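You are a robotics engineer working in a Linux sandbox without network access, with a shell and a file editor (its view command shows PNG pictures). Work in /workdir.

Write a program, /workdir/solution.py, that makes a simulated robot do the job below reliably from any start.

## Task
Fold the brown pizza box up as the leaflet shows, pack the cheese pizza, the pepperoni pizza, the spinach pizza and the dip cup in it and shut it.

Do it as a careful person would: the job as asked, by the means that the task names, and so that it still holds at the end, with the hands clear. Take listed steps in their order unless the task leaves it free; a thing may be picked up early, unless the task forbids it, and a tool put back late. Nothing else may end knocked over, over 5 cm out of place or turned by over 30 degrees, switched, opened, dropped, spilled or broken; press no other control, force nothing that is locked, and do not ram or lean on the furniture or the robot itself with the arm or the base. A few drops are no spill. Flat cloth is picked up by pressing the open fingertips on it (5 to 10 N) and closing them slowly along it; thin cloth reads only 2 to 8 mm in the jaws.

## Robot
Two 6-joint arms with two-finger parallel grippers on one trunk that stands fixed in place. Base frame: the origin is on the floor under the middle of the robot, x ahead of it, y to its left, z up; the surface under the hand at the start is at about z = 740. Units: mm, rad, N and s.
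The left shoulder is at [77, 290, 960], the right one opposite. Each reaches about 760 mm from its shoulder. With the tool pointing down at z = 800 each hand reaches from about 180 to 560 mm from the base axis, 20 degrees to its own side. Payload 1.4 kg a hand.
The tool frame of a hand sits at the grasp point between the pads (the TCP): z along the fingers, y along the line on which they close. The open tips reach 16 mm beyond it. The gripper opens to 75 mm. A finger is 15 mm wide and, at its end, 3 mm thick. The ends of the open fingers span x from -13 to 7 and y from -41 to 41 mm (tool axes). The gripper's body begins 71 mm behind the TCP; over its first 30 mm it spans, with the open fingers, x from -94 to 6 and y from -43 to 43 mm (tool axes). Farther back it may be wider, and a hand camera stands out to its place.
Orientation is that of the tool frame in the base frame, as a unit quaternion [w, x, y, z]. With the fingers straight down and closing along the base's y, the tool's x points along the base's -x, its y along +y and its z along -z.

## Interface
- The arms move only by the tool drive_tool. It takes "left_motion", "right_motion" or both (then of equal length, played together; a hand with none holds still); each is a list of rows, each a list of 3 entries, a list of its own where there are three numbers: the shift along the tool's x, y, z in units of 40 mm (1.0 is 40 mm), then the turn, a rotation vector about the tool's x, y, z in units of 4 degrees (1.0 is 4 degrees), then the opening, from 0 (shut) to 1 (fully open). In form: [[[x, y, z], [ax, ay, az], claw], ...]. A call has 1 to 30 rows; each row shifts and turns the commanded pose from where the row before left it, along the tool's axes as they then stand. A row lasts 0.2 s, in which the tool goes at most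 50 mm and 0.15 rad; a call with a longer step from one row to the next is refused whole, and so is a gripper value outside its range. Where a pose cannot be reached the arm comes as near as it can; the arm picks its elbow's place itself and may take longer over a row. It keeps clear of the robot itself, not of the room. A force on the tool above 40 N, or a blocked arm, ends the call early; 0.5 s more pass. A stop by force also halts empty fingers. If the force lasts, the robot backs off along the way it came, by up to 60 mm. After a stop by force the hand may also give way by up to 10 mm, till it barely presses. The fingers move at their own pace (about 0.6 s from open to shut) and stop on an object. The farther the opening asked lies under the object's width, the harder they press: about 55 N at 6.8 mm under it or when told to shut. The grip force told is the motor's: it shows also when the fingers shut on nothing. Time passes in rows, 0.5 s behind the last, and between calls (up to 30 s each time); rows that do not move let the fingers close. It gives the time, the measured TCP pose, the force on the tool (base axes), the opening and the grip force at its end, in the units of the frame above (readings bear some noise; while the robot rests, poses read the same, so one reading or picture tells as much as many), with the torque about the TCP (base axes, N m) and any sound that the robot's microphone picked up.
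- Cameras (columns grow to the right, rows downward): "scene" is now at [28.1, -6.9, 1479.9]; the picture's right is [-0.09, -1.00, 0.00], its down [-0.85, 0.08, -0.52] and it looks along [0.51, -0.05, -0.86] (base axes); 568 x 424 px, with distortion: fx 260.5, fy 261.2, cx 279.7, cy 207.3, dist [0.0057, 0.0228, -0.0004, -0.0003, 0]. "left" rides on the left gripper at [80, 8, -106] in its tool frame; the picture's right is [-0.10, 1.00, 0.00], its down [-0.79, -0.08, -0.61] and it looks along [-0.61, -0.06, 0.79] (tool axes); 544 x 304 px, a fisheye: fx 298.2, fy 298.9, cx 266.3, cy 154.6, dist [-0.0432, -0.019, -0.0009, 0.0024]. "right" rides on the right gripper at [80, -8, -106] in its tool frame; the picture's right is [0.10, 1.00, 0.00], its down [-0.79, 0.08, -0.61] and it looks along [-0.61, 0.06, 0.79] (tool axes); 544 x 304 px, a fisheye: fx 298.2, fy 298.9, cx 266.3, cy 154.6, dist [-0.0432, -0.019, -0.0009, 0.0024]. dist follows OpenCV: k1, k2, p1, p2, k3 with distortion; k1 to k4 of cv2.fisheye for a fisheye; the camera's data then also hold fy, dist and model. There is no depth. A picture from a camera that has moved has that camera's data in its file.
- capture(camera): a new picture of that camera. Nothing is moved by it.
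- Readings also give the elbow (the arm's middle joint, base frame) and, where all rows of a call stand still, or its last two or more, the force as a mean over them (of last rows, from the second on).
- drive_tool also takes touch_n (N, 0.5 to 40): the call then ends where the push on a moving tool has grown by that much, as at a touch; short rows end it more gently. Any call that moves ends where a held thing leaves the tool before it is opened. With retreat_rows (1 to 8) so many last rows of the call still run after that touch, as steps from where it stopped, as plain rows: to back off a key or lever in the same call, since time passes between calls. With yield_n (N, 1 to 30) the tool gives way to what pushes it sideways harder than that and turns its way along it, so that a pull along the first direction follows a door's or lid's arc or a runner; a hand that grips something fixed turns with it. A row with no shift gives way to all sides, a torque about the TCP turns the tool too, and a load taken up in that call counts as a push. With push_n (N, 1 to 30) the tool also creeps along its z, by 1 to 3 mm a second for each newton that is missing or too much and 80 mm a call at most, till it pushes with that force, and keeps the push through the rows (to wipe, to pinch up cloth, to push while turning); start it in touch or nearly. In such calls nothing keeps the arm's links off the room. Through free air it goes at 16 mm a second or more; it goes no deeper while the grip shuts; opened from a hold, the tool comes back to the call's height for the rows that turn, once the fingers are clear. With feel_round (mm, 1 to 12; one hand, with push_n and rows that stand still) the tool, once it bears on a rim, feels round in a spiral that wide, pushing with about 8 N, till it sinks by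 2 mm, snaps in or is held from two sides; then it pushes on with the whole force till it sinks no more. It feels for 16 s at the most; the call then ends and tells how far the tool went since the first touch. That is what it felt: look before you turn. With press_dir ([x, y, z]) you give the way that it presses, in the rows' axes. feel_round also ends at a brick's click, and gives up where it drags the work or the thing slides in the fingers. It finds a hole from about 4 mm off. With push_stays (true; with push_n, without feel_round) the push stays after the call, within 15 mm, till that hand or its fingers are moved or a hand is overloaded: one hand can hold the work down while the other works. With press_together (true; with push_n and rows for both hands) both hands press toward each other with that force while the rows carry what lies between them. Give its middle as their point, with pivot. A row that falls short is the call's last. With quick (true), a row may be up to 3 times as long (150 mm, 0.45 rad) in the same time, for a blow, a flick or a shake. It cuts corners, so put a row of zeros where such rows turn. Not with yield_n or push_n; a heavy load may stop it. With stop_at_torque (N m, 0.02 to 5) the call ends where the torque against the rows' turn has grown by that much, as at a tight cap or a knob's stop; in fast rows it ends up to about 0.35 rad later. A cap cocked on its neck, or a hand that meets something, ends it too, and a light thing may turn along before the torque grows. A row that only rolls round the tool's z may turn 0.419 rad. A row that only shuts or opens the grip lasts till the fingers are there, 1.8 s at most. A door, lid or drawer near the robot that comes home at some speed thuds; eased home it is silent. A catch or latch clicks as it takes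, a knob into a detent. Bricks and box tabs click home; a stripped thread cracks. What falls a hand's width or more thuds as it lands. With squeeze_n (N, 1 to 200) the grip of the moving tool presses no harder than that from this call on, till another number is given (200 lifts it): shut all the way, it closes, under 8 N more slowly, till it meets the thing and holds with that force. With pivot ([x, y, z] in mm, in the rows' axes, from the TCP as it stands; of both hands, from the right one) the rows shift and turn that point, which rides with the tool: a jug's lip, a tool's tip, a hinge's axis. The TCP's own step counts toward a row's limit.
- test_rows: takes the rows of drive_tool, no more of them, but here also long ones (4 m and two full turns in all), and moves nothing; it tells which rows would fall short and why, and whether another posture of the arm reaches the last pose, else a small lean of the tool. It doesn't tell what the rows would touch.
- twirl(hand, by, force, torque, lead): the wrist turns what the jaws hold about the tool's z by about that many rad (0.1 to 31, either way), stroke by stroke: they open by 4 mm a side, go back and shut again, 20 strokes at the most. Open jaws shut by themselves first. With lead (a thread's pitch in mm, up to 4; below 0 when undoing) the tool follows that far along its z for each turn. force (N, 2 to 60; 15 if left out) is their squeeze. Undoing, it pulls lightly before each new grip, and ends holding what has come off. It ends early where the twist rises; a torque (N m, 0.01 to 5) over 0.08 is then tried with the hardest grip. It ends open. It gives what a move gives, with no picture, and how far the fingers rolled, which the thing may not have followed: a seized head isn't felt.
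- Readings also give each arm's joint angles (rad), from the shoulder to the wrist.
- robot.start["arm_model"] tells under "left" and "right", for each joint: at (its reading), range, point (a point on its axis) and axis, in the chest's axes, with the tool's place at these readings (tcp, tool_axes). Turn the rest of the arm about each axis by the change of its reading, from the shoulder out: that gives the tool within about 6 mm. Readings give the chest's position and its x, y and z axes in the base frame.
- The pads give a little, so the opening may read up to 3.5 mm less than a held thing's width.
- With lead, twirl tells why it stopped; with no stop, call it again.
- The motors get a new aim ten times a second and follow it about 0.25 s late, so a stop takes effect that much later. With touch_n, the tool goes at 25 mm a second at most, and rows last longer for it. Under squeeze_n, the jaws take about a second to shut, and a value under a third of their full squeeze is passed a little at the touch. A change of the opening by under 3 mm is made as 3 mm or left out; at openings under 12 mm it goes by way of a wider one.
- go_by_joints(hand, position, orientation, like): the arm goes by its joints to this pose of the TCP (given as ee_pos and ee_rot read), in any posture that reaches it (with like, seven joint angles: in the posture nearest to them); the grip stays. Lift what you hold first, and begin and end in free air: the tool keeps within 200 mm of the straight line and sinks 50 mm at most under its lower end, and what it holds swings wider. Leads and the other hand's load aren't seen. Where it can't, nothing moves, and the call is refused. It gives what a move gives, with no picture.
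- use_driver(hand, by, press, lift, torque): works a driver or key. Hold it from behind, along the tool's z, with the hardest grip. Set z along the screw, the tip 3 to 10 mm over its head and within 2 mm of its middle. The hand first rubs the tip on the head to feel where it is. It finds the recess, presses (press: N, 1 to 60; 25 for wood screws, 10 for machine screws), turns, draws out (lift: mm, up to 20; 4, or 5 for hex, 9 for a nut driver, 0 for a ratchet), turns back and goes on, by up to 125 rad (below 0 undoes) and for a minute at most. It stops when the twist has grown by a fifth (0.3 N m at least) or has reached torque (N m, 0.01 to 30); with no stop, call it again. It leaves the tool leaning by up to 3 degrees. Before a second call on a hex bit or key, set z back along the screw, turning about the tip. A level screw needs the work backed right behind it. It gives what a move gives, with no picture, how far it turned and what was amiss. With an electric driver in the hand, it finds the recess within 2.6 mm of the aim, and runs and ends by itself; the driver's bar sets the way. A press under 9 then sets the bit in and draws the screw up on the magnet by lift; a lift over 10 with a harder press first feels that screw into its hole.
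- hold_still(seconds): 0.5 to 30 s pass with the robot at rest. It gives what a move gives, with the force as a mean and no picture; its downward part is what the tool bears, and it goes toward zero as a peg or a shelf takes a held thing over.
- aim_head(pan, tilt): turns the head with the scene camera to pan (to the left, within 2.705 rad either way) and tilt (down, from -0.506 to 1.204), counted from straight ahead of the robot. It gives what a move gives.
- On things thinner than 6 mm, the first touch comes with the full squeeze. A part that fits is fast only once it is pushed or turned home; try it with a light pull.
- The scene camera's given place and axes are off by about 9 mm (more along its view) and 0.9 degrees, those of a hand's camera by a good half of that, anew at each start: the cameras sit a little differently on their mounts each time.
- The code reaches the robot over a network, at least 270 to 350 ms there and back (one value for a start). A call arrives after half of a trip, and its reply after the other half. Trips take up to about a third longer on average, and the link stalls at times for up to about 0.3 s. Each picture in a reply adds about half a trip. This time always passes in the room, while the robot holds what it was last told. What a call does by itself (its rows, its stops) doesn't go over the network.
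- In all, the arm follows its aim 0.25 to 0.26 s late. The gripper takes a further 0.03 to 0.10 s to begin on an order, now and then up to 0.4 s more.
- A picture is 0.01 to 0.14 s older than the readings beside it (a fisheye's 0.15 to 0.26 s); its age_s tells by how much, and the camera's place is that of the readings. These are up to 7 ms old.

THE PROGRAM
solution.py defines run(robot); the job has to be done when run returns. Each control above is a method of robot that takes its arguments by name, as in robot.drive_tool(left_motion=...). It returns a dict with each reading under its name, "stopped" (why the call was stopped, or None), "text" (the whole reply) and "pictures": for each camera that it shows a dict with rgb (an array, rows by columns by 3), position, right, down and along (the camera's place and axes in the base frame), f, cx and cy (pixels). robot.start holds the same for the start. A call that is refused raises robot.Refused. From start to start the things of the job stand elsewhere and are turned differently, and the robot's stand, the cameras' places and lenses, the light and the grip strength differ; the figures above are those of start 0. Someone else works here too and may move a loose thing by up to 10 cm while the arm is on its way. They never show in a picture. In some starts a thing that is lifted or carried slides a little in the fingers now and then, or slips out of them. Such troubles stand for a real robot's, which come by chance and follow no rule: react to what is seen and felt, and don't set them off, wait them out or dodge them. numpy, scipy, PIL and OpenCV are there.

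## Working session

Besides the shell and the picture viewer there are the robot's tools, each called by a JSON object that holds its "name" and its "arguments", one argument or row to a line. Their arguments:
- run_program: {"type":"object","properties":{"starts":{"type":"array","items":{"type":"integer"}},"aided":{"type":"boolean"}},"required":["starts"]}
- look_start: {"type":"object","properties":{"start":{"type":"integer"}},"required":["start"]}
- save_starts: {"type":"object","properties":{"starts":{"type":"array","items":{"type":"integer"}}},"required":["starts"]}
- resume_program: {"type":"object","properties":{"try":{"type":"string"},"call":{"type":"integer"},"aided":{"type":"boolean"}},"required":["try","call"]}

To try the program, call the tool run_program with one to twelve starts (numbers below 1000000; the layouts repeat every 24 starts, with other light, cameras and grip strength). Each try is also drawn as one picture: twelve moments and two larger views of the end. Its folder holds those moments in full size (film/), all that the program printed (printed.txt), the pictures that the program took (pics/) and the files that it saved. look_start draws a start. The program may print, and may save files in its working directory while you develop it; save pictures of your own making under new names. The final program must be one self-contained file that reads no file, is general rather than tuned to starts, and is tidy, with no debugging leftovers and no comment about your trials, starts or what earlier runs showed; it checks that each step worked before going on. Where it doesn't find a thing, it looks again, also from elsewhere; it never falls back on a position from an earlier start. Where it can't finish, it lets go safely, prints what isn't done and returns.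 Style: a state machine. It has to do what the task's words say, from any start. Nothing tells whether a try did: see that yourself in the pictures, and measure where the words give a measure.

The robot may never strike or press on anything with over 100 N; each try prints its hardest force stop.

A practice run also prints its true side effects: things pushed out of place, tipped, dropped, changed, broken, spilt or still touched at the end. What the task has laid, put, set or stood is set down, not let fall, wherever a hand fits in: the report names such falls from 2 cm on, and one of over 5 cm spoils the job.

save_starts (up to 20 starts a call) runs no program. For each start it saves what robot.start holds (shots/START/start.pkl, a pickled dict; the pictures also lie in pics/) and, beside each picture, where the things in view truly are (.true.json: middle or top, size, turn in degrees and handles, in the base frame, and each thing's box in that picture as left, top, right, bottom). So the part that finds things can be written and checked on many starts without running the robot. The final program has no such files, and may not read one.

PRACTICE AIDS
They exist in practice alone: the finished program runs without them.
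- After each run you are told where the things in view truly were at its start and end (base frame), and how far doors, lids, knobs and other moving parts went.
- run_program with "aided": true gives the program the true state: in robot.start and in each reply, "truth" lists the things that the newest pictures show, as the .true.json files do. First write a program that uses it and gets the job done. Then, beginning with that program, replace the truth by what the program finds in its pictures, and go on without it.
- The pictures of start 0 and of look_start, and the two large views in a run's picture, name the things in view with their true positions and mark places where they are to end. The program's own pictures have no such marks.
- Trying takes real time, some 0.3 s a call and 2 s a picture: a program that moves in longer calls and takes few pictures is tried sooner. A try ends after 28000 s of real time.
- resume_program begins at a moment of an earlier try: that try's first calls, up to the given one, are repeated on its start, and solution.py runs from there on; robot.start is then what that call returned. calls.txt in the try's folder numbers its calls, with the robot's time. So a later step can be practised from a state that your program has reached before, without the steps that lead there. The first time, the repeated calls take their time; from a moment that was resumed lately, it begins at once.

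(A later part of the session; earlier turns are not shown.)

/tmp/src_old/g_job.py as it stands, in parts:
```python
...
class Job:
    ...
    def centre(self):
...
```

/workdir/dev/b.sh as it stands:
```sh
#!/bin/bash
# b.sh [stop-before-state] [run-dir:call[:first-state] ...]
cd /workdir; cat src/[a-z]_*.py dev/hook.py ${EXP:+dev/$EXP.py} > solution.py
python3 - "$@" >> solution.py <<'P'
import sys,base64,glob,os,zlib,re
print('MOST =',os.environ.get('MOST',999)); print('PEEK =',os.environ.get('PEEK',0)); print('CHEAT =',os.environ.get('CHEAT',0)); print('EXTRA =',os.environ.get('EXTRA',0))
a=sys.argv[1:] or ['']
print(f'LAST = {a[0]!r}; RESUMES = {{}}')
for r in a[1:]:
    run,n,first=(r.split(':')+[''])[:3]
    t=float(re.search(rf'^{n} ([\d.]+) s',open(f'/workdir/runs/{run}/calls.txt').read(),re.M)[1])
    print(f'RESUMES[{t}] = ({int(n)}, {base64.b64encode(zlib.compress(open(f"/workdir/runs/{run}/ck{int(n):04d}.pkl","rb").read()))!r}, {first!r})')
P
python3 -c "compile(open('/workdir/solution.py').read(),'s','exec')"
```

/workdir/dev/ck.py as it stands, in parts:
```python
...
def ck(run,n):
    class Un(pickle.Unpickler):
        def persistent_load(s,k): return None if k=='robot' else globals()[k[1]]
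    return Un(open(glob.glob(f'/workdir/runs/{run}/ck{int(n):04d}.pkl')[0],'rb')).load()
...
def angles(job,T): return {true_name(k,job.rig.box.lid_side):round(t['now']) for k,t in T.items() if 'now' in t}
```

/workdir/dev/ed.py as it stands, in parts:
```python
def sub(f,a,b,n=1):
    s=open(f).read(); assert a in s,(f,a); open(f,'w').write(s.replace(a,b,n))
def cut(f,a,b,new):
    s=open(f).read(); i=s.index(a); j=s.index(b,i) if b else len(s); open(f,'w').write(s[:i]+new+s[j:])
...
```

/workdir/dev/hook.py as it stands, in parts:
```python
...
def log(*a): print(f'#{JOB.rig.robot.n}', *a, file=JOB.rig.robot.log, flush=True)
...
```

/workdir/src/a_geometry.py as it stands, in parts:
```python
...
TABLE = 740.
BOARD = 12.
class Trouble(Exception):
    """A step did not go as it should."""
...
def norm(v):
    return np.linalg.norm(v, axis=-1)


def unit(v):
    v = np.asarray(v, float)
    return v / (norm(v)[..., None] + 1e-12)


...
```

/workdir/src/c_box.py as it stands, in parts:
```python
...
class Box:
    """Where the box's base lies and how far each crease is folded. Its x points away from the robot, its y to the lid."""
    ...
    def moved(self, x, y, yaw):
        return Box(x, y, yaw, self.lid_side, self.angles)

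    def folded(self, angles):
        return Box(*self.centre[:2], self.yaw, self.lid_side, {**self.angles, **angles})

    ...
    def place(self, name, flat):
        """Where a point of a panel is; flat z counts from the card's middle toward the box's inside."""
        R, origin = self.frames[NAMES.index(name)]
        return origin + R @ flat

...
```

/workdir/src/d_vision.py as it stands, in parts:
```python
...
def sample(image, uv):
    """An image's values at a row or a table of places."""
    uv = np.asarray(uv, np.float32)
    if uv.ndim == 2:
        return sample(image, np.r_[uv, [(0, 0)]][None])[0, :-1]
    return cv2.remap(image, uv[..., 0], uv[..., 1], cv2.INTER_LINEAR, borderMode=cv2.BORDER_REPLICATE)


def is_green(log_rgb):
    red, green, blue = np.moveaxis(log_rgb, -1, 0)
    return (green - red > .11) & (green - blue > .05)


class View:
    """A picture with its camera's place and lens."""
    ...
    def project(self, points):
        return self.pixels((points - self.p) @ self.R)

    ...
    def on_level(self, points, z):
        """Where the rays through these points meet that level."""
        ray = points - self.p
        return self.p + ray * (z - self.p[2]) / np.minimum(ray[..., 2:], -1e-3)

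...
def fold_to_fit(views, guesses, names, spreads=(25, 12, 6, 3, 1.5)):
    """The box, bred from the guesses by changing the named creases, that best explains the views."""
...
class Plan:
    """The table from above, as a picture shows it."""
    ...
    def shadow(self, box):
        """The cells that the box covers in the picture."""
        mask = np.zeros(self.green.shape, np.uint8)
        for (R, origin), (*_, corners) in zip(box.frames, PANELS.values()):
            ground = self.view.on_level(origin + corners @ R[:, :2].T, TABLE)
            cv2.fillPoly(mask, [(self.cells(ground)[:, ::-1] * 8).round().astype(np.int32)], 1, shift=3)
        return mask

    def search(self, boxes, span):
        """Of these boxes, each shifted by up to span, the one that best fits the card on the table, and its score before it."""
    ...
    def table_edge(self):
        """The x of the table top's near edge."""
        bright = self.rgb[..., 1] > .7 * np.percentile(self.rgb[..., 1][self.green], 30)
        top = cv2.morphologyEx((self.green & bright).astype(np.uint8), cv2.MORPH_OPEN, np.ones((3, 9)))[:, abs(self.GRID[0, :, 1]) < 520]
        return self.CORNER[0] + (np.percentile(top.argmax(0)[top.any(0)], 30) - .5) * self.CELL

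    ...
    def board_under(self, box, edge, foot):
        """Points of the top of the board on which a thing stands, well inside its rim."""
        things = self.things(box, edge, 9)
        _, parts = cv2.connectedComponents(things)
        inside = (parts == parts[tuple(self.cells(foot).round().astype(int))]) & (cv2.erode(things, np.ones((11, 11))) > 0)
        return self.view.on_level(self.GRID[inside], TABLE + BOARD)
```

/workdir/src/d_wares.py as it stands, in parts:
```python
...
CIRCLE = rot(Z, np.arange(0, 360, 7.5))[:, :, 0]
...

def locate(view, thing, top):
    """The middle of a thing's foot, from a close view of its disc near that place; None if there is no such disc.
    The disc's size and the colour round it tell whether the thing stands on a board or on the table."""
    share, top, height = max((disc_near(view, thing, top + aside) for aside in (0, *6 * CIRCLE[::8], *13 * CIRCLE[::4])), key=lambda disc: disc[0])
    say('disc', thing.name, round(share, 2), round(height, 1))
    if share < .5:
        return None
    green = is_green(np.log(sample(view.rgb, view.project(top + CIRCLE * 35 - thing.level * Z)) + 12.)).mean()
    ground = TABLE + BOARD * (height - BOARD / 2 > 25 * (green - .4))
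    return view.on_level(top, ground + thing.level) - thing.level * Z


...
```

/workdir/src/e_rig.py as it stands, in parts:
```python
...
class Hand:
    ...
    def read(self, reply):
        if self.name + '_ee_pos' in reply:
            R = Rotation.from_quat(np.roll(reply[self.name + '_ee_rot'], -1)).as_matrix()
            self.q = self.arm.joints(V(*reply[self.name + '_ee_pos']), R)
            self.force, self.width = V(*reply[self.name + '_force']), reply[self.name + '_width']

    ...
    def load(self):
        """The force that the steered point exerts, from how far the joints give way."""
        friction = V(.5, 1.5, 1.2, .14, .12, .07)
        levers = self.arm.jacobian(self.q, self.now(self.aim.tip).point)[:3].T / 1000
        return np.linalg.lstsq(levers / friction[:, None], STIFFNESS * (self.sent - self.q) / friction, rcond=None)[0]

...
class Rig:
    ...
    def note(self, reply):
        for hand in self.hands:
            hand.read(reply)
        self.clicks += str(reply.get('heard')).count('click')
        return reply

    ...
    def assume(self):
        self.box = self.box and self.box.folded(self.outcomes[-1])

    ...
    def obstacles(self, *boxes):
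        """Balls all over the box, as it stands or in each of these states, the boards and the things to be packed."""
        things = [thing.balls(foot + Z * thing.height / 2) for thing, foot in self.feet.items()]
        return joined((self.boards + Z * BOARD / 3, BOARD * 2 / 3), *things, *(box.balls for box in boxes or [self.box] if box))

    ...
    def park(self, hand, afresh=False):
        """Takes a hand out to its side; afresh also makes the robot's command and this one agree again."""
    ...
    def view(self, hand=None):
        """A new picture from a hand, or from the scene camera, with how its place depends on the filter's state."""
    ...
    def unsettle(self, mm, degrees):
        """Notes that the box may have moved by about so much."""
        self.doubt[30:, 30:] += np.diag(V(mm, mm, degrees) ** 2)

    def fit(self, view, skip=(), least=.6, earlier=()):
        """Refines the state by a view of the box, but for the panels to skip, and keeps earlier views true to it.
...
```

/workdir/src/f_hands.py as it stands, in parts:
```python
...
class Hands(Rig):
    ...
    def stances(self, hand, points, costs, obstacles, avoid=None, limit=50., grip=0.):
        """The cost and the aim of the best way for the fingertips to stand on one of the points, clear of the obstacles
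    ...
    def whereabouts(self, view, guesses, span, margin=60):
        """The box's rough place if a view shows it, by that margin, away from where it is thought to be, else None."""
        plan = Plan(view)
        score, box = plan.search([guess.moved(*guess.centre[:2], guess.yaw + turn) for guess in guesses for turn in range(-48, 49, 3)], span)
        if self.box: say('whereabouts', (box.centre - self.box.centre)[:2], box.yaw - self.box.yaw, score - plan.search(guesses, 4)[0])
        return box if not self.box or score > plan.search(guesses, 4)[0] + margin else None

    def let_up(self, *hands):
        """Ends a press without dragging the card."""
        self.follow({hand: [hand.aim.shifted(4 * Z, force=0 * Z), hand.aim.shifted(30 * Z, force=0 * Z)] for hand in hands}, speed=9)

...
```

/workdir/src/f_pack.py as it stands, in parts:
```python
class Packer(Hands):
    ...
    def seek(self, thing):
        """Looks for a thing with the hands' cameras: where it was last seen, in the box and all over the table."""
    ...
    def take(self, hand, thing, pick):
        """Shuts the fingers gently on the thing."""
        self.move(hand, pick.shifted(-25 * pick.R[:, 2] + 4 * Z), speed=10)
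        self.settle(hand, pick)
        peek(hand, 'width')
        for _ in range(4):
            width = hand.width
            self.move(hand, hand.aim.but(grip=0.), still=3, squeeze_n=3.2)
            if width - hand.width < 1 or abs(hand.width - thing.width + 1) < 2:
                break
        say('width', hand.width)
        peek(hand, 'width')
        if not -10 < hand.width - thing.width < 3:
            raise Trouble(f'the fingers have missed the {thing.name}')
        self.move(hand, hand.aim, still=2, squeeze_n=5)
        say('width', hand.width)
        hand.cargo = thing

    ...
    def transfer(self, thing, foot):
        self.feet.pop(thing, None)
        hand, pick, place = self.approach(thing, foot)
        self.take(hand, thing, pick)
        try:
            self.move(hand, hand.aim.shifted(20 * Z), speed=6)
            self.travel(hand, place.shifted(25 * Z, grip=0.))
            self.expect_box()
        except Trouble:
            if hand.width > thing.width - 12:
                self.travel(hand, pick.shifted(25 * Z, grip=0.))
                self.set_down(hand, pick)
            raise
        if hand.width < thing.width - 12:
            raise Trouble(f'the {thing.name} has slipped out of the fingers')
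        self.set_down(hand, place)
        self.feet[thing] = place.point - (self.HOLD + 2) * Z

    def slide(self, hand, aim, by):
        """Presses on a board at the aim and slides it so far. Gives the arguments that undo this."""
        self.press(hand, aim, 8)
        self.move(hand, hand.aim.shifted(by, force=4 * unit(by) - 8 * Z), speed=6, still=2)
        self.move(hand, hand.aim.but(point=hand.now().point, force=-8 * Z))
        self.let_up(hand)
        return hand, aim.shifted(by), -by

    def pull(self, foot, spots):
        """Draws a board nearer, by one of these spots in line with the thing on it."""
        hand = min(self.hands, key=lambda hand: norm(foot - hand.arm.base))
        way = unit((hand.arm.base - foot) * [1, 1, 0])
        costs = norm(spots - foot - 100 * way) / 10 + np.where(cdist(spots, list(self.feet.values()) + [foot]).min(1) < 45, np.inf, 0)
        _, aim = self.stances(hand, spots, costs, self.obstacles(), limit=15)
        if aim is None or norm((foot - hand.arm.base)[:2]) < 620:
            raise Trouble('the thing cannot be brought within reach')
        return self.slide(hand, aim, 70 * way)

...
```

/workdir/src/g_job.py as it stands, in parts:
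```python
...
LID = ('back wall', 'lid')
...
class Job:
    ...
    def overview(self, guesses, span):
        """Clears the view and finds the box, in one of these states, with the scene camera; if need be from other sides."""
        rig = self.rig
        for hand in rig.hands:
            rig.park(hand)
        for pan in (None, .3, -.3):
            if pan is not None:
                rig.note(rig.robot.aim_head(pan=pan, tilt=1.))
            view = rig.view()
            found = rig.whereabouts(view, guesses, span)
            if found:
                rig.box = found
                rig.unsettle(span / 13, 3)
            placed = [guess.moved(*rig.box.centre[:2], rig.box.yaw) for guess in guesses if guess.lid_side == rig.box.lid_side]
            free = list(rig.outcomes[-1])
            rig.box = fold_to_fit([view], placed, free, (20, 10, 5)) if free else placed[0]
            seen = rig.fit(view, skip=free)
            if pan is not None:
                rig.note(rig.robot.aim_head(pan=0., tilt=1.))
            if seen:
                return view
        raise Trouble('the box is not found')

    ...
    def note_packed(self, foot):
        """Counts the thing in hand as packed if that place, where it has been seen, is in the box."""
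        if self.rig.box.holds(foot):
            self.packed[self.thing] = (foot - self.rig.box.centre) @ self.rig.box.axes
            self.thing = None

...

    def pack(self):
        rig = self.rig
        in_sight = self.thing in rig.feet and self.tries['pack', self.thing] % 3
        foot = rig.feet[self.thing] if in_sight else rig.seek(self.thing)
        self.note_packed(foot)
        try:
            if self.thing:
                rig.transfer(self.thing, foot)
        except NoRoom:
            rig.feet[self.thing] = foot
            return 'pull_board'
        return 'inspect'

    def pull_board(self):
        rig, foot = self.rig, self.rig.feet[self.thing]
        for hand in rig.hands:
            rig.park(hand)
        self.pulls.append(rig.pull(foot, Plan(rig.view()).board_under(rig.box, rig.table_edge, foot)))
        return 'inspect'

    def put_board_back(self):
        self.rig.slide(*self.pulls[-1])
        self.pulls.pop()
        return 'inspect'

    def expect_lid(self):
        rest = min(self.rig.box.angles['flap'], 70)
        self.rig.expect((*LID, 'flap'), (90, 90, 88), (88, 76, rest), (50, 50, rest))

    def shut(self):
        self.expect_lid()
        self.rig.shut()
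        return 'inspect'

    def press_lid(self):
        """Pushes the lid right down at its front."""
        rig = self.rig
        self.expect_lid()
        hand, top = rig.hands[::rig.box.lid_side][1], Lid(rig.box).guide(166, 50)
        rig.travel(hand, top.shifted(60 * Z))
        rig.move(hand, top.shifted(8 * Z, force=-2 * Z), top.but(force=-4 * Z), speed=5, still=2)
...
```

```bash
cd /workdir; cat dev/ed.py; cat dev/ck.py; grep -n "whereabouts\|^#[0-9]* fit\|^#[0-9]* ==" runs/091_start1206/detail.txt | tail -32; ls runs/091_start1206 | tail -40 | tr '\n' ' '; cat dev/sg.py | head -30; cat src/c_box.py | sed -n 1,138p
```

```text
def sub(f,a,b,n=1):
    s=open(f).read(); assert a in s,(f,a); open(f,'w').write(s.replace(a,b,n))
def cut(f,a,b,new):
    s=open(f).read(); i=s.index(a); j=s.index(b,i) if b else len(s); open(f,'w').write(s[:i]+new+s[j:])
P='/workdir/src/f_pack.py'
A,B,C,D,W,E,F,G=(f'/workdir/src/{n}.py' for n in 'a_geometry b_arm c_box d_vision d_wares e_rig f_hands g_job'.split())
exec(open('/workdir/dev/off.py').read())
import io
def thing_named(n): return next(t for t in THINGS if t.name == n)
def ck(run,n):
    class Un(pickle.Unpickler):
        def persistent_load(s,k): return None if k=='robot' else globals()[k[1]]
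    return Un(open(glob.glob(f'/workdir/runs/{run}/ck{int(n):04d}.pkl')[0],'rb')).load()
def true_name(n, side):
    n = n[16:].replace('lid wing', 'wing').replace('lid flap', 'flap')
    for a, b in (('left ', 'near '), ('right ', 'far '))  if side > 0 else (('left ', 'far '), ('right ', 'near ')):
        if n.startswith(a): return b + n[len(a):]
    return n
def angles(job,T): return {true_name(k,job.rig.box.lid_side):round(t['now']) for k,t in T.items() if 'now' in t}
736:#665 whereabouts [-4. -4.] 0.0 0.0
741:#671 whereabouts [0. 0.] 0.0 0.0
742:#671 fit scene 0.98 [ 426.8 -131.4    0.6] err [-3.2 -0.4 -0.4]
744:#671 == pack t=1982
759:#685 whereabouts [0. 0.] 0.0 0.0
764:#691 whereabouts [0. 0.] 0.0 0.0
765:#691 fit scene 0.98 [ 426.8 -131.4    0.6] err [-3.2 -0.4 -0.4]
767:#691 == lid t=2024
774:#698 whereabouts [0. 0.] 0.0 0.0
795:#719 whereabouts [-4.  4.] 0.0 0.0
796:#719 fit scene 1.00 [ 427.  -131.4    0.9] err [-2.  -0.4 -0.1]
799:#723 fit hand 0.58 [ 427.  -131.4    0.9] err [-2.  -0.4 -0.1]
801:#727 fit hand 0.94 [ 426.3 -129.9    0.9] err [-2.7  1.1 -0.1]
804:#727 == shut t=2162
805:#730 whereabouts [-4.  0.] 0.0 0.0
861:#763 whereabouts [  56. -128.] 30.0 176.5
862:#763 fit scene 0.23 [ 482.3 -257.9   30.9] err [  47.3 -120.9   29.9]
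863:#765 whereabouts [0. 0.] 0.0 76.5
864:#765 fit scene 0.23 [ 482.3 -257.9   30.9] err [  47.3 -120.9   29.9]
865:#768 whereabouts [-4.  0.] 0.0 223.0
866:#768 fit scene 0.25 [ 478.3 -257.9   30.9] err [  43.3 -120.9   29.9]
869:#776 whereabouts [-48. 128.] -30.0 375.0
870:#776 fit scene 1.00 [ 429.9 -133.4    0.5] err [-5.1  3.6 -0.5]
873:#780 fit hand 0.90 [ 425.5 -136.7    0.4] err [-9.5  0.3 -0.6]
875:#784 fit hand 0.63 [ 430.2 -136.6    0.3] err [-4.8  0.4 -0.7]
878:#784 == press_lid t=2305
882:#791 whereabouts [-4.  8.] 0.0 35.5
883:#791 fit scene 0.99 [ 430.3 -136.7    0.4] err [-4.7  0.3 -0.6]
886:#795 fit hand 0.96 [ 429.8 -136.6    0.4] err [-5.2  0.4 -0.6]
888:#799 fit hand 0.79 [ 429.7 -136.7    0.4] err [-5.3  0.3 -0.6]
891:#799 == finish t=2362
892:#799 == None t=2362
view0627.pkl view0630.pkl view0633.pkl view0643.pkl view0649.pkl view0652.pkl view0655.pkl view0665.pkl view0671.pkl view0674.pkl view0677.pkl view0685.pkl view0691.pkl view0698.pkl view0713.pkl view0719.pkl view0722.pkl view0726.pkl view0730.pkl view0733.pkl view0735.pkl view0738.pkl view0742.pkl view0744.pkl view0746.pkl view0748.pkl view0750.pkl view0752.pkl view0754.pkl view0756.pkl view0763.pkl view0765.pkl view0768.pkl view0776.pkl view0779.pkl view0783.pkl view0787.pkl view0791.pkl view0794.pkl view0798.pkl exec(open('/workdir/dev/off.py').read())
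import sys
def vload(f):
    d=pickle.load(open(f,'rb')); v=View(dict(rgb=d['rgb'],position=d['p'],right=d['R'][:,0],down=d['R'][:,1],along=d['R'][:,2],f=d['f'][0],fy=d['f'][1],cx=d['c'][0],cy=d['c'][1],dist=d['dist'],model='fisheye' if d['fisheye'] else 'radial')); return v,d
src=open('/workdir/src/d_wares.py').read(); i=src.index('def sightings'); j=src.index('def locate')
exec(src[i:j].replace('    return found','    return found,misfits,best,grid,rings').replace('def sightings','def sight2'))
if __name__=='__main__':
  for n in sys.argv[2:]:
    v,d=vload(f'/workdir/runs/{sys.argv[1]}/view{int(n):04d}.pkl'); F,M,best,grid,rings=sight2(v)
    for t in THINGS:
        idx=[tuple(((p[:2]-[150,-650])/2.5).round().astype(int)) for p in F[t][:4]]
        print(n,t.name[:4],[(grid[k][:2].round().tolist(),round(float(M[t][k])),round(float(best[k]))) for k in idx])


# ---------------------------------------------------------------- the box

CARD = 3.


def mirrored(half):
    return half + [(-x, y) for x, y in half[::-1]]


def blank():
    """The panels: parent, a point of the crease, the way out from it, outline. Flat, from the base's middle, y toward the lid."""
    panels = {'base': (None, (0, 0), (0, 1), mirrored([(91.5, -96.6), (91.5, 96.6)])),
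              'front wall': ('base', (0, -96.6), (0, -1), mirrored([(93, -144.5), (93, -96.6)])),
              'wall top': ('front wall', (0, -144.5), (0, -1), mirrored([(89, -151.5), (89, -144.5)])),
              'inner wall': ('wall top', (0, -151.5), (0, -1), mirrored([(86.4, -195.7), (89, -151.5)])),
              'back wall': ('base', (0, 96.6), (0, 1), mirrored([(92, 96.6), (92, 144.4)])),
              'lid': ('back wall', (0, 144.4), (0, 1), mirrored([(87, 144.4), (87, 327.7)])),
              'flap': ('lid', (0, 327.7), (0, 1), mirrored([(82.5, 327.7), (70.7, 367)]))}
    for end, sign in (('near ', -1), ('far ', 1)):
        for name, parent, at, out, outline in (
                ('side', 'base', (91.5, 0), (1, 0), [(91.5, -93), (140, -93), (140, 93), (91.5, 93)]),
                ('front ear', end + 'side', (0, -93), (0, -1), [(94.5, -151.7), (128, -151.7), (138, -131), (138, -93), (94.5, -93)]),
                ('back ear', end + 'side', (0, 93), (0, 1), [(94.5, 93), (138, 93), (138, 130), (128, 148), (94.5, 148)]),
                ('tab', 'inner wall', (0, -195.7), (0, -1), [(34, -198.7), (66, -198.7), (68, -195.7), (32, -195.7)]),
                ('wing', 'lid', (87, 0), (1, 0), [(87, 150), (97, 152), (108, 161), (119, 177), (127.7, 198), (127.7, 304.5), (87, 321.3)])):
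            panels[end + name] = (parent, (sign * at[0], at[1]), (sign * out[0], out[1]), [(sign * x, y) for x, y in outline[::sign]])
    return {name: (parent, V(*at, 0), V(*out, 0), V(*outline)) for name, (parent, at, out, outline) in panels.items()}


PANELS = blank()
NAMES = list(PANELS)


def within(name, flat):
    """Which of the flat points lie on that panel."""
    corners = PANELS[name][3]
    sides = np.roll(corners, -1, 0) - corners
    inward = sides[:, ::-1] * [-1, 1]
    return (flat[..., :2] @ inward.T > (corners * inward).sum(1)).all(-1)


def borders(pitch=4.):
    """Points along the panels' borders: panel, place, direction, outward normal, and whether it is a cut edge."""
    rows = []
    for i, name in enumerate(NAMES):
        corners = PANELS[name][3]
        for a, b in zip(corners, np.roll(corners, -1, 0)):
            t, n = unit(b - a), int(norm(b - a) / pitch)
            rows += [(i, *(a + (b - a) * (k + .5) / n), 0, *t, 0, t[1], -t[0], 0) for k in range(n)]
    rows = np.array(rows)
    cut = ~np.any([within(name, rows[:, 1:4] + .3 * rows[:, 7:]) for name in NAMES], 0)
    return rows[:, 0].astype(int), rows[:, 1:4], rows[:, 4:7], rows[:, 7:], cut


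class Box:
    """Where the box's base lies and how far each crease is folded. Its x points away from the robot, its y to the lid."""
    OWNER, POINT, ALONG, OUT, CUT = borders()

    def __init__(self, x, y, yaw, lid_side, angles=None):
        self.centre, self.yaw, self.lid_side = V(x, y, TABLE), yaw, lid_side
        self.angles = dict(angles or dict.fromkeys(NAMES, 0.))

    @staticmethod
    def range_of(name):
        return -50 if name.endswith(('ear', 'flap')) else 0, 95 if 'wall' in name else 125

    def moved(self, x, y, yaw):
        return Box(x, y, yaw, self.lid_side, self.angles)

    def folded(self, angles):
        return Box(*self.centre[:2], self.yaw, self.lid_side, {**self.angles, **angles})

    @cached_property
    def axes(self):
        return rot(Z, self.yaw) * [1, self.lid_side, 1]

    def at(self, x, y, z=0.):
        return self.centre + self.axes @ V(x, y, z)

    def holds(self, point):
        return (abs((point - self.centre) @ self.axes)[:2] < 72).all()

    def folds(self, names):
        return sum(self.angles[name] for name in names)

    @cached_property
    def frames(self):
        """For each panel the axes and origin that take it from the flat blank to its place."""
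        frames = {None: (self.axes, self.centre + Z * CARD / 2)}
        for name, (parent, at, out, _) in PANELS.items():
            (R, origin), fold = frames[parent], rot(np.cross(out, Z), self.angles[name])
            frames[name] = (R @ fold, origin + R @ (at - fold @ at))
        return [frames[name] for name in NAMES]

    def place(self, name, flat):
        """Where a point of a panel is; flat z counts from the card's middle toward the box's inside."""
        R, origin = self.frames[NAMES.index(name)]
        return origin + R @ flat

    def ways(self, name):
        """A panel's way out from its crease, and its normal toward the box's inside."""
        R = self.frames[NAMES.index(name)][0]
        return R @ PANELS[name][2], R[:, 2]

    @cached_property
    def rim(self):
        """The border points in place, with their direction, outward normal and their panel's normal."""
        R, origin = (np.array(part)[self.OWNER] for part in zip(*self.frames))
        return apply(R, self.POINT) + origin, apply(R, self.ALONG), apply(R, self.OUT), R[:, :, 2]

    def carried(self, names):
        """Which border points move with the creases of these panels."""
        moves = {None: False}
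        for name, (parent, *_) in PANELS.items():
            moves[name] = name in names or moves[parent]
        return np.array([moves[name] for name in NAMES])[self.OWNER]

    @cached_property
    def balls(self):
        """Small balls all over the panels that stand up."""
        points = [self.rim[0][::2]]
        for (R, origin), (*_, corners) in zip(self.frames, PANELS.values()):
            grid = np.stack(np.meshgrid(*(np.arange(a + 12, b, 24) for a, b in zip(corners.min(0), corners.max(0)))), -1)
            points.append(origin + grid.reshape(-1, 2) @ R[:, :2].T)
        points = np.concatenate(points)
        return np.r_[[self.centre], points[points[:, 2] > TABLE + 5]], 2.

    def hits(self, eye, points, owners):
        """The share of the way from the eye to each point at which that ray first meets a panel other than the point's owner."""
        share = np.full(points.shape[:-1], np.inf)
        for i, (R, origin) in enumerate(self.frames):
            start, ray = (eye - origin) @ R, (points - eye) @ R
            k = -start[2] / np.where(abs(ray[..., 2]) < 1e-6, 1e-6, ray[..., 2])
            met = within(NAMES[i], start + ray * k[..., None]) & (k > 0) & (owners != i)
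            share = np.where(met, np.minimum(share, k), share)
        return share
```

```bash
cd /workdir; cat > dev/wh.py <<'P'
exec(open('/workdir/dev/ck.py').read())
import sys
def vload(f):
    d=pickle.load(open(f,'rb')); v=View(dict(rgb=d['rgb'],position=d['p'],right=d['R'][:,0],down=d['R'][:,1],along=d['R'][:,2],f=d['f'][0],fy=d['f'][1],cx=d['c'][0],cy=d['c'][1],dist=d['dist'],model='fisheye' if d['fisheye'] else 'radial')); return v,d
run,n=sys.argv[1:3]
v,d=vload(f'/workdir/runs/{run}/view{int(n):04d}.pkl')
b=d['box']; box=Box(*b['centre'][:2],b['yaw'],b['lid_side'],b['angles']); print(b['centre'],b['yaw'],{k:round(a) for k,a in b['angles'].items()}, d['pose'], d['true'])
plan=Plan(v)
outs=[{'back wall':35,'lid':11,'flap':50}]+[dict(zip(('back wall','lid','flap'),a)) for a in ((90, 90, 88), (88, 76, 50), (50, 50, 50))]
for o in outs:
    g=box.folded(o); s,f=plan.search([g.moved(*g.centre[:2],g.yaw+t) for t in range(-48,49,3)],130)
    print(o,s,f.centre,f.yaw,plan.search([g],4)[0],plan.search([g],12)[0], plan.shadow(g).sum())
ev=(plan.card.astype(np.float32)-plan.green)*(plan.GRID[...,0]>plan.table_edge())
im=np.hstack([plan.rgb.clip(0,255).astype(np.uint8)[:,100:330],np.dstack([((ev+1)*127).astype(np.uint8)]*3)[:,100:330]])
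Image.fromarray(im[::-1,::-1]).resize((im.shape[1]*3,im.shape[0]*3),0).save('/tmp/m.png')
P
head -20 dev/off.py; OMP_NUM_THREADS=1 python3 dev/wh.py 091_start1206 763
```

```text
import json, glob, pickle, time, os
from PIL import Image
for f in sorted(glob.glob('/workdir/src/[a-z]_*.py')): exec(open(f).read())
np.set_printoptions(precision=1, suppress=True, linewidth=200)
def loadpic(f):
    d=json.load(open(f.replace('.png','.json'))); d['rgb']=np.array(Image.open(f).convert('RGB')); return d
def start(s): return pickle.load(open(f'/workdir/shots/{s}/start.pkl','rb'))
def truth(s):
    th={}
    for c in ['scene','left','right']:
        for t in json.load(open(f'/workdir/shots/{s}/pics/000_{c}.true.json'))['things']: th[t['name']]=t
    return th
def truebox(t):
    y=t['yaw']; return Box(*t['centre'][:2],y,1) if abs(y)<90 else Box(*t['centre'][:2],y%360-180,-1)
def draw(v,box,sc=2):
    im=cv2.resize(v.rgb,None,fx=sc,fy=sc,interpolation=cv2.INTER_CUBIC); idx,pt,n,backed=v.outline(box); uv=v.project(pt)
    for p,k in zip(uv,backed): cv2.circle(im,(int((p[0]+.5)*sc),int((p[1]+.5)*sc)),1,(0,255,255) if k else (255,0,255),-1)
    return im
def tile(ims,cols,f='/tmp/m.png'):
    ims=list(ims); h=max(i.shape[0] for i in ims); w=max(i.shape[1] for i in ims); W=np.zeros((h*((len(ims)+cols-1)//cols),w*cols,3),np.uint8)
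[ 426.3 -129.9  740. ] 0.8746560012605312 {'base': 0, 'front wall': 90, 'wall top': 85, 'inner wall': 95, 'back wall': 50, 'lid': 50, 'flap': 57, 'near side': 90, 'near front ear': 90, 'near back ear': 91, 'near tab': 0, 'near wing': 97, 'far side': 90, 'far front ear': 90, 'far back ear': 84, 'far tab': 0, 'far wing': 93} [ 435. -137.    1.] {'near back ear': 89.4, 'near wing': 94.3, 'near side': 89.3, 'back wall': 87.4, 'lid': 93.4, 'near front ear': 89.6, 'inner wall': 89.5, 'wall top': 89.6, 'flap': 86.2, 'front wall': 89.4, 'far wing': 92.8, 'far back ear': 89.4, 'far side': 89.3, 'far front ear': 89.6}
{'back wall': 35, 'lid': 11, 'flap': 50} 4052.0 [ 482.3 -257.9  740. ] 27.874656001260533 1941.5 2274.0 6003
{'back wall': 90, 'lid': 90, 'flap': 88} 3829.0 [ 430.3 -133.9  740. ] -2.125343998739469 3759.5 3764.5 2939
{'back wall': 88, 'lid': 76, 'flap': 50} 3748.5 [ 426.3 -121.9  740. ] 0.8746560012605312 3744.5 3748.5 3476
{'back wall': 50, 'lid': 50, 'flap': 50} 3507.5 [ 426.3 -149.9  740. ] 9.874656001260531 3096.5 3492.0 4197
```

View /tmp/m.png

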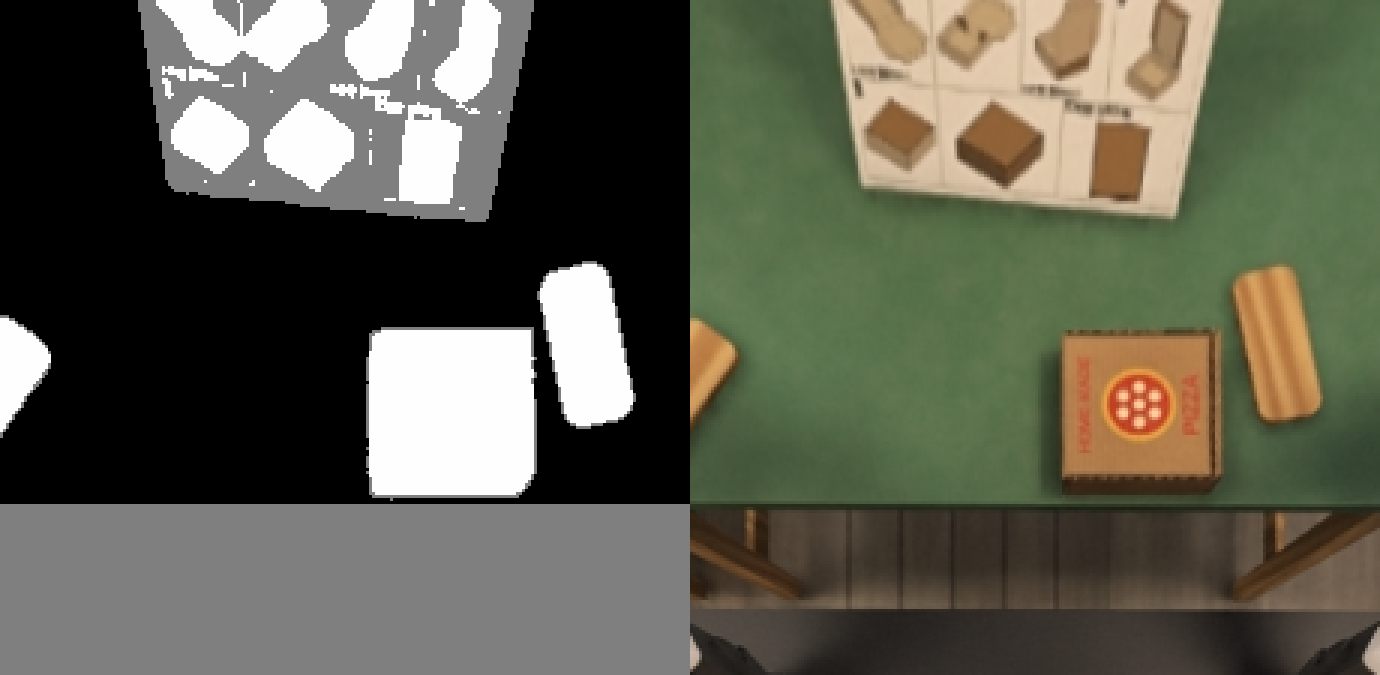

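```bash
cd /workdir; grep -n "== \|seen\|disc\|transfer\|slipped" runs/091_start1220/detail.txt | sed -n '/#5[89][0-9]/,$p' | head -60; cat dev/pv.py; ls runs/091_start1220 | grep -E "view06[2-9]|ck06" | tr '\n' ' '
```

```text
665:#588 == pack t=1802
666:#588 transfer pepperoni pizza 3.0 right 22 [41. 41. 14.] [-0.9  0.2 -0.4] [-0.8  0.5 -0.4]
668:#591 disc pepperoni pizza 1.0 10.3
669:#591 seen pepperoni pizza [ 592.7 -425.8  752. ] moved 4.253478773938406 [ 604.  -421.   751.5]
684:#607 == pack t=1839
685:#607 transfer pepperoni pizza 3.0 right 22 [41. 41. 14.] [-0.9  0.2 -0.4] [-0.8  0.5 -0.4]
687:#610 disc pepperoni pizza 1.0 9.6
688:#610 seen pepperoni pizza [ 593.3 -428.5  752. ] moved 4.823398746996775 [ 604.  -423.   751.5]
699:#620 transfer r aim [198.6 513.3  39.8] off [-0.4  1.4 -3.1] f [0. 0. 0.] load [-1.8 -1.   4.5] F [ 3.8  0.1 -3.4] w 46.1 
708:#629 == pack t=1891
709:#629 transfer spinach pizza 4.3 left 30 [ 41. -37.  14.] [-0.9 -0.  -0.5] [-0.6 -0.7 -0.5]
711:#632 disc spinach pizza 0.85 8.0
712:#632 seen spinach pizza [661.9 324.5 752. ] moved 12.378767625864553 [674.  325.  751.5]
723:#642 transfer l aim [ 264.7 -244.6   37.9] off [ 0.9 -0.5 -4.8] f [0. 0. 0.] load [-2.2  0.3  5.7] F [ 7.1  0.1 -2.3] w 44.8 
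729:#650 == pack t=1936
730:#650 transfer spinach pizza 7.0 left 36 [ 41. -37.  14.] [-0.8  0.3 -0.6] [-0.3  0.8 -0.6]
732:#653 disc spinach pizza 0.21 -2.4
738:#660 == pack t=1958
740:#663 transfer spinach pizza 6.4 left 36 [ 41. -37.  14.] [-0.7  0.5 -0.6] [-0.3  0.8 -0.6]
742:#666 disc spinach pizza 0.35 11.7
748:#673 == pack t=1987
749:#673 transfer spinach pizza 7.0 left 36 [ 41. -37.  14.] [-0.8  0.3 -0.6] [-0.3  0.8 -0.6]
751:#676 disc spinach pizza 0.21 0.0
757:#683 == pack t=2009
758:#683 transfer spinach pizza 6.3 left 36 [ 41. -37.  14.] [-0.8  0.3 -0.6] [-0.3  0.8 -0.6]
760:#686 disc spinach pizza 0.23 -1.6
766:#693 == pack t=2031
768:#696 transfer spinach pizza 6.4 left 36 [ 41. -37.  14.] [-0.7  0.5 -0.6] [-0.3  0.8 -0.6]
770:#699 disc spinach pizza 0.29 11.6
776:#706 == pack t=2060
777:#706 transfer spinach pizza 7.0 left 36 [ 41. -37.  14.] [-0.8  0.3 -0.6] [-0.3  0.8 -0.6]
779:#709 disc spinach pizza 0.25 3.1
785:#716 == pack t=2082
786:#716 transfer spinach pizza 6.3 left 36 [ 41. -37.  14.] [-0.8  0.3 -0.6] [-0.3  0.8 -0.6]
788:#719 disc spinach pizza 0.15 0.3
794:#726 == give_up t=2104
797:#732 == None t=2117
exec(open('/workdir/dev/off.py').read())
import sys
ims=[]
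for n in sys.argv[2:]:
    d=pickle.load(open(f'/workdir/runs/{sys.argv[1]}/view{int(n):04d}.pkl','rb')); im=d['rgb']
    if not d['fisheye']: im=cv2.resize(im[110:310,90:450],None,fx=1.5,fy=1.5,interpolation=cv2.INTER_CUBIC)
    im=im.copy(); cv2.putText(im,n,(5,20),0,.7,(255,255,0),2); ims.append(im)
tile(ims,2 if len(ims)<5 else 3)
ck0607.pkl ck0629.pkl ck0650.pkl ck0660.pkl ck0673.pkl ck0683.pkl ck0693.pkl view0623.pkl view0629.pkl view0632.pkl view0635.pkl view0650.pkl view0653.pkl view0660.pkl view0663.pkl view0666.pkl view0673.pkl view0676.pkl view0683.pkl view0686.pkl view0693.pkl view0696.pkl view0699.pkl 
```

```bash
cd /workdir; OMP_NUM_THREADS=1 python3 dev/pv.py 091_start1220 650 653 663 666; grep -n "#6[34][0-9]" runs/091_start1220/detail.txt | cut -c1-170
```

```text
710:#631 look_from l aim [ 216.7 -229.    75.9] off [-3.3  0.2  1.1] f [0. 0. 0.] load [ 2.5 -0.1 -3.5] F [-8.6 -0.6  0.8] w 75.0 
711:#632 disc spinach pizza 0.85 8.0
712:#632 seen spinach pizza [661.9 324.5 752. ] moved 12.378767625864553 [674.  325.  751.5]
713:#634 look_from l aim [ 253.4 -241.7   55. ] off [ 2.2 -0.4  3.4] f [0. 0. 0.] load [ 1.3 -0.1 -3.1] F [-8.8  0.4  0.7] w 75.0 
714:#635 drift 0.91778624 (np.int64(8), np.int64(13))
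715:#636 take l aim [ 253.9 -244.7   46.7] off [-1.8 -0.2  2. ] f [0. 0. 0.] load [ 2.4 -0.1 -3.8] F [-4.1  0.4  1.5] w 75.0 
716:#637 settle l aim [ 266.4 -244.9   25. ] off [ 2.9 -0.4  3.1] f [0. 0. 0.] load [ 1.2 -0.1 -2.6] F [-9.9  0.8  1.4] w 75.0 
717:#638 settle l aim [ 264.7 -244.6   17.9] off [-1.   0.1  0.4] f [0. 0. 0.] load [ 2.1 -0.2 -2. ] F [3.1 0.2 1.8] w 75.0 
718:#639 take l aim [ 264.7 -244.6   17.9] off [ 0.4 -0.9 -0.2] f [0. 0. 0.] load [0.1 0.2 0.2] F [-1.6 -0.3  0.5] w 47.9 
719:#640 take l aim [ 264.7 -244.6   17.9] off [ 0.4 -0.8 -0.2] f [0. 0. 0.] load [0.1 0.2 0.1] F [-1.4 -0.   0.5] w 47.9 
720:#640 width 47.9
721:#641 take l aim [ 264.7 -244.6   17.9] off [ 0.7  0.  -0.2] f [0. 0. 0.] load [ 0.3 -0.  -0.1] F [ 0.3 -0.4  0. ] w 44.8 
722:#641 width 44.8
723:#642 transfer l aim [ 264.7 -244.6   37.9] off [ 0.9 -0.5 -4.8] f [0. 0. 0.] load [-2.2  0.3  5.7] F [ 7.1  0.1 -2.3] w 44.8 
724:#644 withdraw r aim [-97.7 631.7 233.8] off [ 1.4  1.1 -2.2] f [0. 0. 0.] load [-0.5 -0.9  3.7] F [-2.2 -2.5 -2.5] w 75.0 
725:#647 withdraw l aim [ 194.3 -146.3  101.1] off [ 1.8  0.5 -1.9] f [0. 0. 0.] load [-0.9 -0.   2.7] F [ 9.4  0.2 -1.1] w 24.8 
```

View /tmp/m.png

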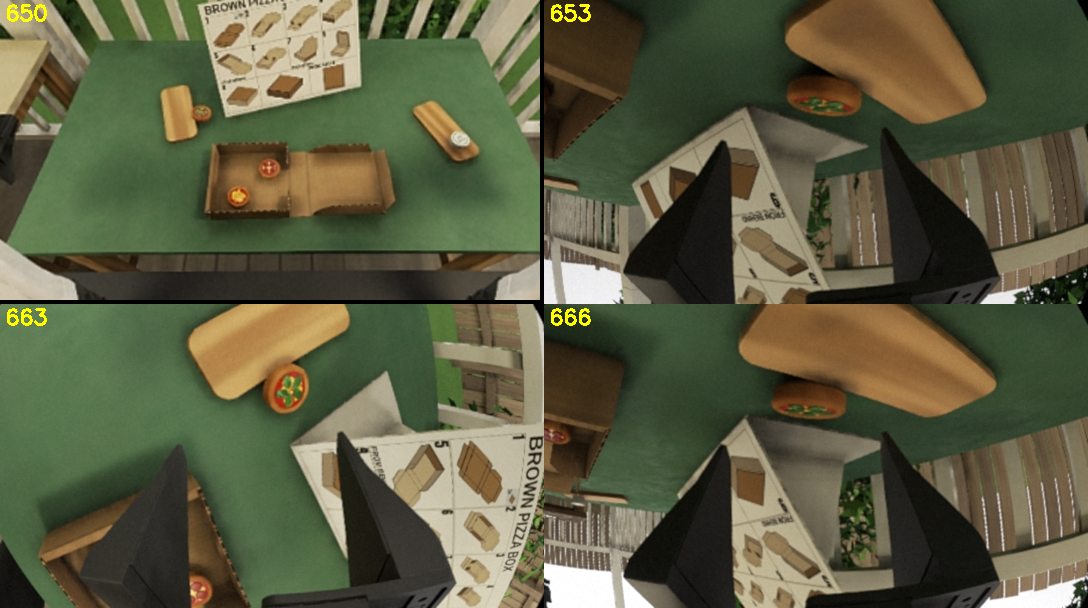

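```bash
cd /workdir; cp -r src src_091; cat > /tmp/e.py <<'P'
exec(open('/workdir/dev/ed.py').read())
# 2. widths
sub(P,"if not -10 < hand.width - thing.width < 3:","if not -14 < hand.width - thing.width < 3:")
sub(P,"hand.width > thing.width - 12","hand.width > thing.width - 20")
sub(P,"hand.width < thing.width - 12","hand.width < thing.width - 20")
# 1. board from under a thing
sub(W,'''def locate(view, thing, top):''','''def table_round(view, foot, radius):
    """The share of a circle round a thing's foot on which a view shows the table."""
    return is_green(np.log(sample(view.rgb, view.project(foot + CIRCLE * radius)) + 12.)).mean()


def locate(view, thing, top):''')
cut(W,"    green = is_green(np.log(sample(view.rgb, view.project(top + CIRCLE * 35","    return view.on_level(top, ground",
"    ground = TABLE + BOARD * (height - BOARD / 2 > 25 * (table_round(view, top - thing.level * Z, 35) - .4))\n")
cut(P,"    def pull(self, foot, spots):","    def shut(self):",'''    def pull(self, hand, foot, spots, by):
        """Draws a board so far, by one of these spots in line with the thing at that place."""
        costs = norm(spots - foot - 100 * unit(by)) / 10 + np.where(cdist(spots, list(self.feet.values())).min(1) < 45, np.inf, 0)
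        _, aim = self.stances(hand, spots, costs, self.obstacles(), limit=15)
        if aim is None:
            raise Trouble('no place to press on the board')
        return self.slide(hand, aim, by)

''')
cut(G,"    def pack(self):","    def put_board_back(self):",'''    def pack(self):
        """Packs a thing. After a failure it sees whether that lies at a board's edge, and after two it seeks the thing anew."""
        rig, failures = self.rig, self.rig.failures % 3
        if self.thing not in rig.feet or failures == 2:
            rig.feet[self.thing] = rig.seek(self.thing)
        elif failures and .45 < table_round(rig.view(), rig.feet[self.thing], 45) < .85:
            return 'clear_board'
        self.note_packed(foot := rig.feet[self.thing])
        try:
            if self.thing:
                rig.transfer(self.thing, foot)
        except NoRoom:
            rig.feet[self.thing] = foot
            return 'pull_board'
        return 'inspect'

    def board(self):
        """The hand nearest to the thing to be packed, that thing's foot, and spots on the board that it touches."""
        rig, foot = self.rig, self.rig.feet[self.thing]
        for hand in rig.hands:
            rig.park(hand)
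        spots = Plan(rig.view()).board_under(rig.box, rig.table_edge, foot)
        if not (norm(spots - foot) > 45).any():
            raise Trouble(f'the {self.thing.name} cannot be taken where it lies')
        return min(rig.hands, key=lambda hand: norm(foot - hand.arm.base)), foot, spots

    def pull_board(self):
        """Draws a board nearer with a thing that is out of reach."""
        hand, foot, spots = self.board()
        toward = (hand.arm.base - foot) * [1, 1, 0]
        if norm(toward) < 620:
            raise Trouble(f'the {self.thing.name} cannot be taken where it lies')
        self.pulls.append(self.rig.pull(hand, foot, spots, 70 * unit(toward)))
        return 'inspect'

    def clear_board(self):
        """Draws a board away from a thing that lies half on it or hard by it."""
        hand, foot, spots = self.board()
        away = (spots - foot)[np.argsort(abs(norm(spots - foot) - 55))[:40]].mean(0) * [1, 1, 0]
        self.pulls.append(self.rig.pull(hand, foot, spots, 35 * unit(away)))
        return 'inspect'

''')
# 3. box search
cut(G,"            view = rig.view()\n            found = rig.whereabouts","            if pan is not None:\n                rig.note(rig.robot.aim_head(pan=0.","""            view = rig.view()
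            seen = rig.find_box(view, guesses, span)
""")
sub(F,"    def let_up(self, *hands):",'''    def find_box(self, view, guesses, span):
        """Fits the box, in one of these states, to a view: at the likeliest place, else where it was, else at the place
        that any one of the states suggests. Tells whether it is found."""
        known, doubt, free = self.box, self.doubt, list(self.outcomes[-1])
        for states in (guesses, [], *([guess] for guess in guesses[::-1])):
            self.box, self.doubt = known, doubt.copy()
            if found := states and self.whereabouts(view, states, span):
                self.box = found
                self.unsettle(span / 13, 3)
            if self.box:
                placed = [guess.moved(*self.box.centre[:2], self.box.yaw) for guess in guesses if guess.lid_side == self.box.lid_side]
                self.box = fold_to_fit([view], placed, free, (20, 10, 5)) if free else placed[0]
                if self.fit(view, skip=free):
                    return True
        self.box, self.doubt = known, doubt
        return False

    def let_up(self, *hands):''')
P
python3 /tmp/e.py; sed -n '/def overview/,/def survey/p' src/g_job.py; cat runs/091_start1206/calls.txt | sed -n '755,764p' | cut -c1-120; ls runs/091_start1206/ck07*
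```

```text
    def overview(self, guesses, span):
        """Clears the view and finds the box, in one of these states, with the scene camera; if need be from other sides."""
        rig = self.rig
        for hand in rig.hands:
            rig.park(hand)
        for pan in (None, .3, -.3):
            if pan is not None:
                rig.note(rig.robot.aim_head(pan=pan, tilt=1.))
            view = rig.view()
            seen = rig.find_box(view, guesses, span)
            if pan is not None:
                rig.note(rig.robot.aim_head(pan=0., tilt=1.))
            if seen:
                return view
        raise Trouble('the box is not found')

    def survey(self):
755 2224.6 s drive_tool
756 2224.9 s capture
757 2235.9 s hold_still
758 2242.8 s drive_tool
759 2244.4 s drive_tool
760 2246.2 s drive_tool
761 2250.8 s drive_tool
762 2255.0 s drive_tool
763 2255.3 s capture
764 2258.5 s aim_head
runs/091_start1206/ck0727.pkl
runs/091_start1206/ck0784.pkl
runs/091_start1206/ck0799.pkl
```

```bash
cd /workdir; cat > /tmp/t.py <<'P'
exec(open('/workdir/dev/ck.py').read())
def vload(f):
    d=pickle.load(open(f,'rb')); v=View(dict(rgb=d['rgb'],position=d['p'],right=d['R'][:,0],down=d['R'][:,1],along=d['R'][:,2],f=d['f'][0],fy=d['f'][1],cx=d['c'][0],cy=d['c'][1],dist=d['dist'],model='fisheye' if d['fisheye'] else 'radial')); v.depends,v.noise=d['depends'],d['noise']; return v,d
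say=print
job,state,T=ck('091_start1206',727); job.expect_lid(); rig=job.rig; rig.unsettle(5,1.5); rig.assume()
v,d=vload('/workdir/runs/091_start1206/view0763.pkl')
t=time.time(); print(rig.find_box(v,[rig.box.folded(o) for o in rig.outcomes],130), rig.box.centre, rig.box.yaw, v.share, [round(rig.box.angles[n]) for n in LID], time.time()-t)
job,state,T=ck('091_start1220',650); rig=job.rig
v,d=vload('/workdir/runs/091_start1220/view0650.pkl')
for t,f in rig.feet.items(): print(t.name,f,table_round(v,f,45))
foot=rig.feet[job.thing]; spots=Plan(v).board_under(rig.box,rig.table_edge,foot); away=(spots - foot)[np.argsort(abs(norm(spots - foot) - 55))[:40]].mean(0); print(len(spots),away,rig.failures)
import glob
for f in sorted(glob.glob('/workdir/runs/091_start*')):
    s=f.split('/')[-1]
    n=int(re.search(r'#(\d+) == pack',open(f+'/detail.txt').read())[1]); job,state,T=ck(s,n)
    v,d=vload(max(g for g in glob.glob(f+'/view*.pkl') if int(g[-8:-4])<=n and not pickle.load(open(g,'rb'))['fisheye']) if 0 else next(g for g in sorted(glob.glob(f+'/view*.pkl'))[::-1] if int(g[-8:-4])<=n and not pickle.load(open(g,'rb'))['fisheye']))
    print(s,[round(table_round(v,f,45),2) for f in job.rig.feet.values()])
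P
OMP_NUM_THREADS=1 python3 /tmp/t.py
```

```text
whereabouts [  56. -128.] 30.0 176.5
True [ 428.6 -131.8  740. ] 0.5762797397575663 1.0 [91, 88] 2.4725990295410156
spinach pizza [602.5 230.  752. ] 0.4791666666666667
dip cup [ 496.7 -461.8  752. ] 0.0
cheese pizza [353.  118.1 743. ] 0.0
pepperoni pizza [436.   40.4 743. ] 0.0
513 [-14.4  48.    0. ] 1
091_start1200 [np.float64(0.0), np.float64(0.0), np.float64(0.06), np.float64(0.0)]
091_start1202 [np.float64(0.0), np.float64(0.02), np.float64(0.1), np.float64(0.12)]
091_start1205 [np.float64(0.0), np.float64(0.0), np.float64(0.0), np.float64(0.0)]
091_start1206 [np.float64(0.0), np.float64(0.0), np.float64(0.0), np.float64(0.0)]
091_start1208 [np.float64(0.15), np.float64(0.0), np.float64(0.0), np.float64(0.04)]
091_start1209 [np.float64(0.0), np.float64(0.06), np.float64(0.0), np.float64(0.1)]
091_start1211 [np.float64(0.0), np.float64(0.15), np.float64(0.0), np.float64(0.15)]
091_start1212 [np.float64(0.0), np.float64(0.0), np.float64(0.0), np.float64(0.0)]
091_start1214 [np.float64(0.04), np.float64(0.08), np.float64(0.0), np.float64(0.06)]
091_start1220 [np.float64(0.0), np.float64(0.0), np.float64(0.12), np.float64(0.0)]
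091_start1222 [np.float64(0.06), np.float64(0.0), np.float64(0.06), np.float64(0.0)]
091_start1223 [np.float64(0.12), np.float64(0.15), np.float64(0.1), np.float64(0.06)]
```

```bash
cd /workdir; sed -i 's/elif failures and .45 < table_round(rig.view(), rig.feet\[self.thing\], 45) < .85:/elif failures and .3 < table_round(rig.view(), rig.feet[self.thing], 45) < .9:/' src/g_job.py; grep -n "table_round" src/g_job.py; PEEK=1 dev/b.sh shut 091_start1220:650
```

```text
331:        elif failures and .3 < table_round(rig.view(), rig.feet[self.thing], 45) < .9:
```

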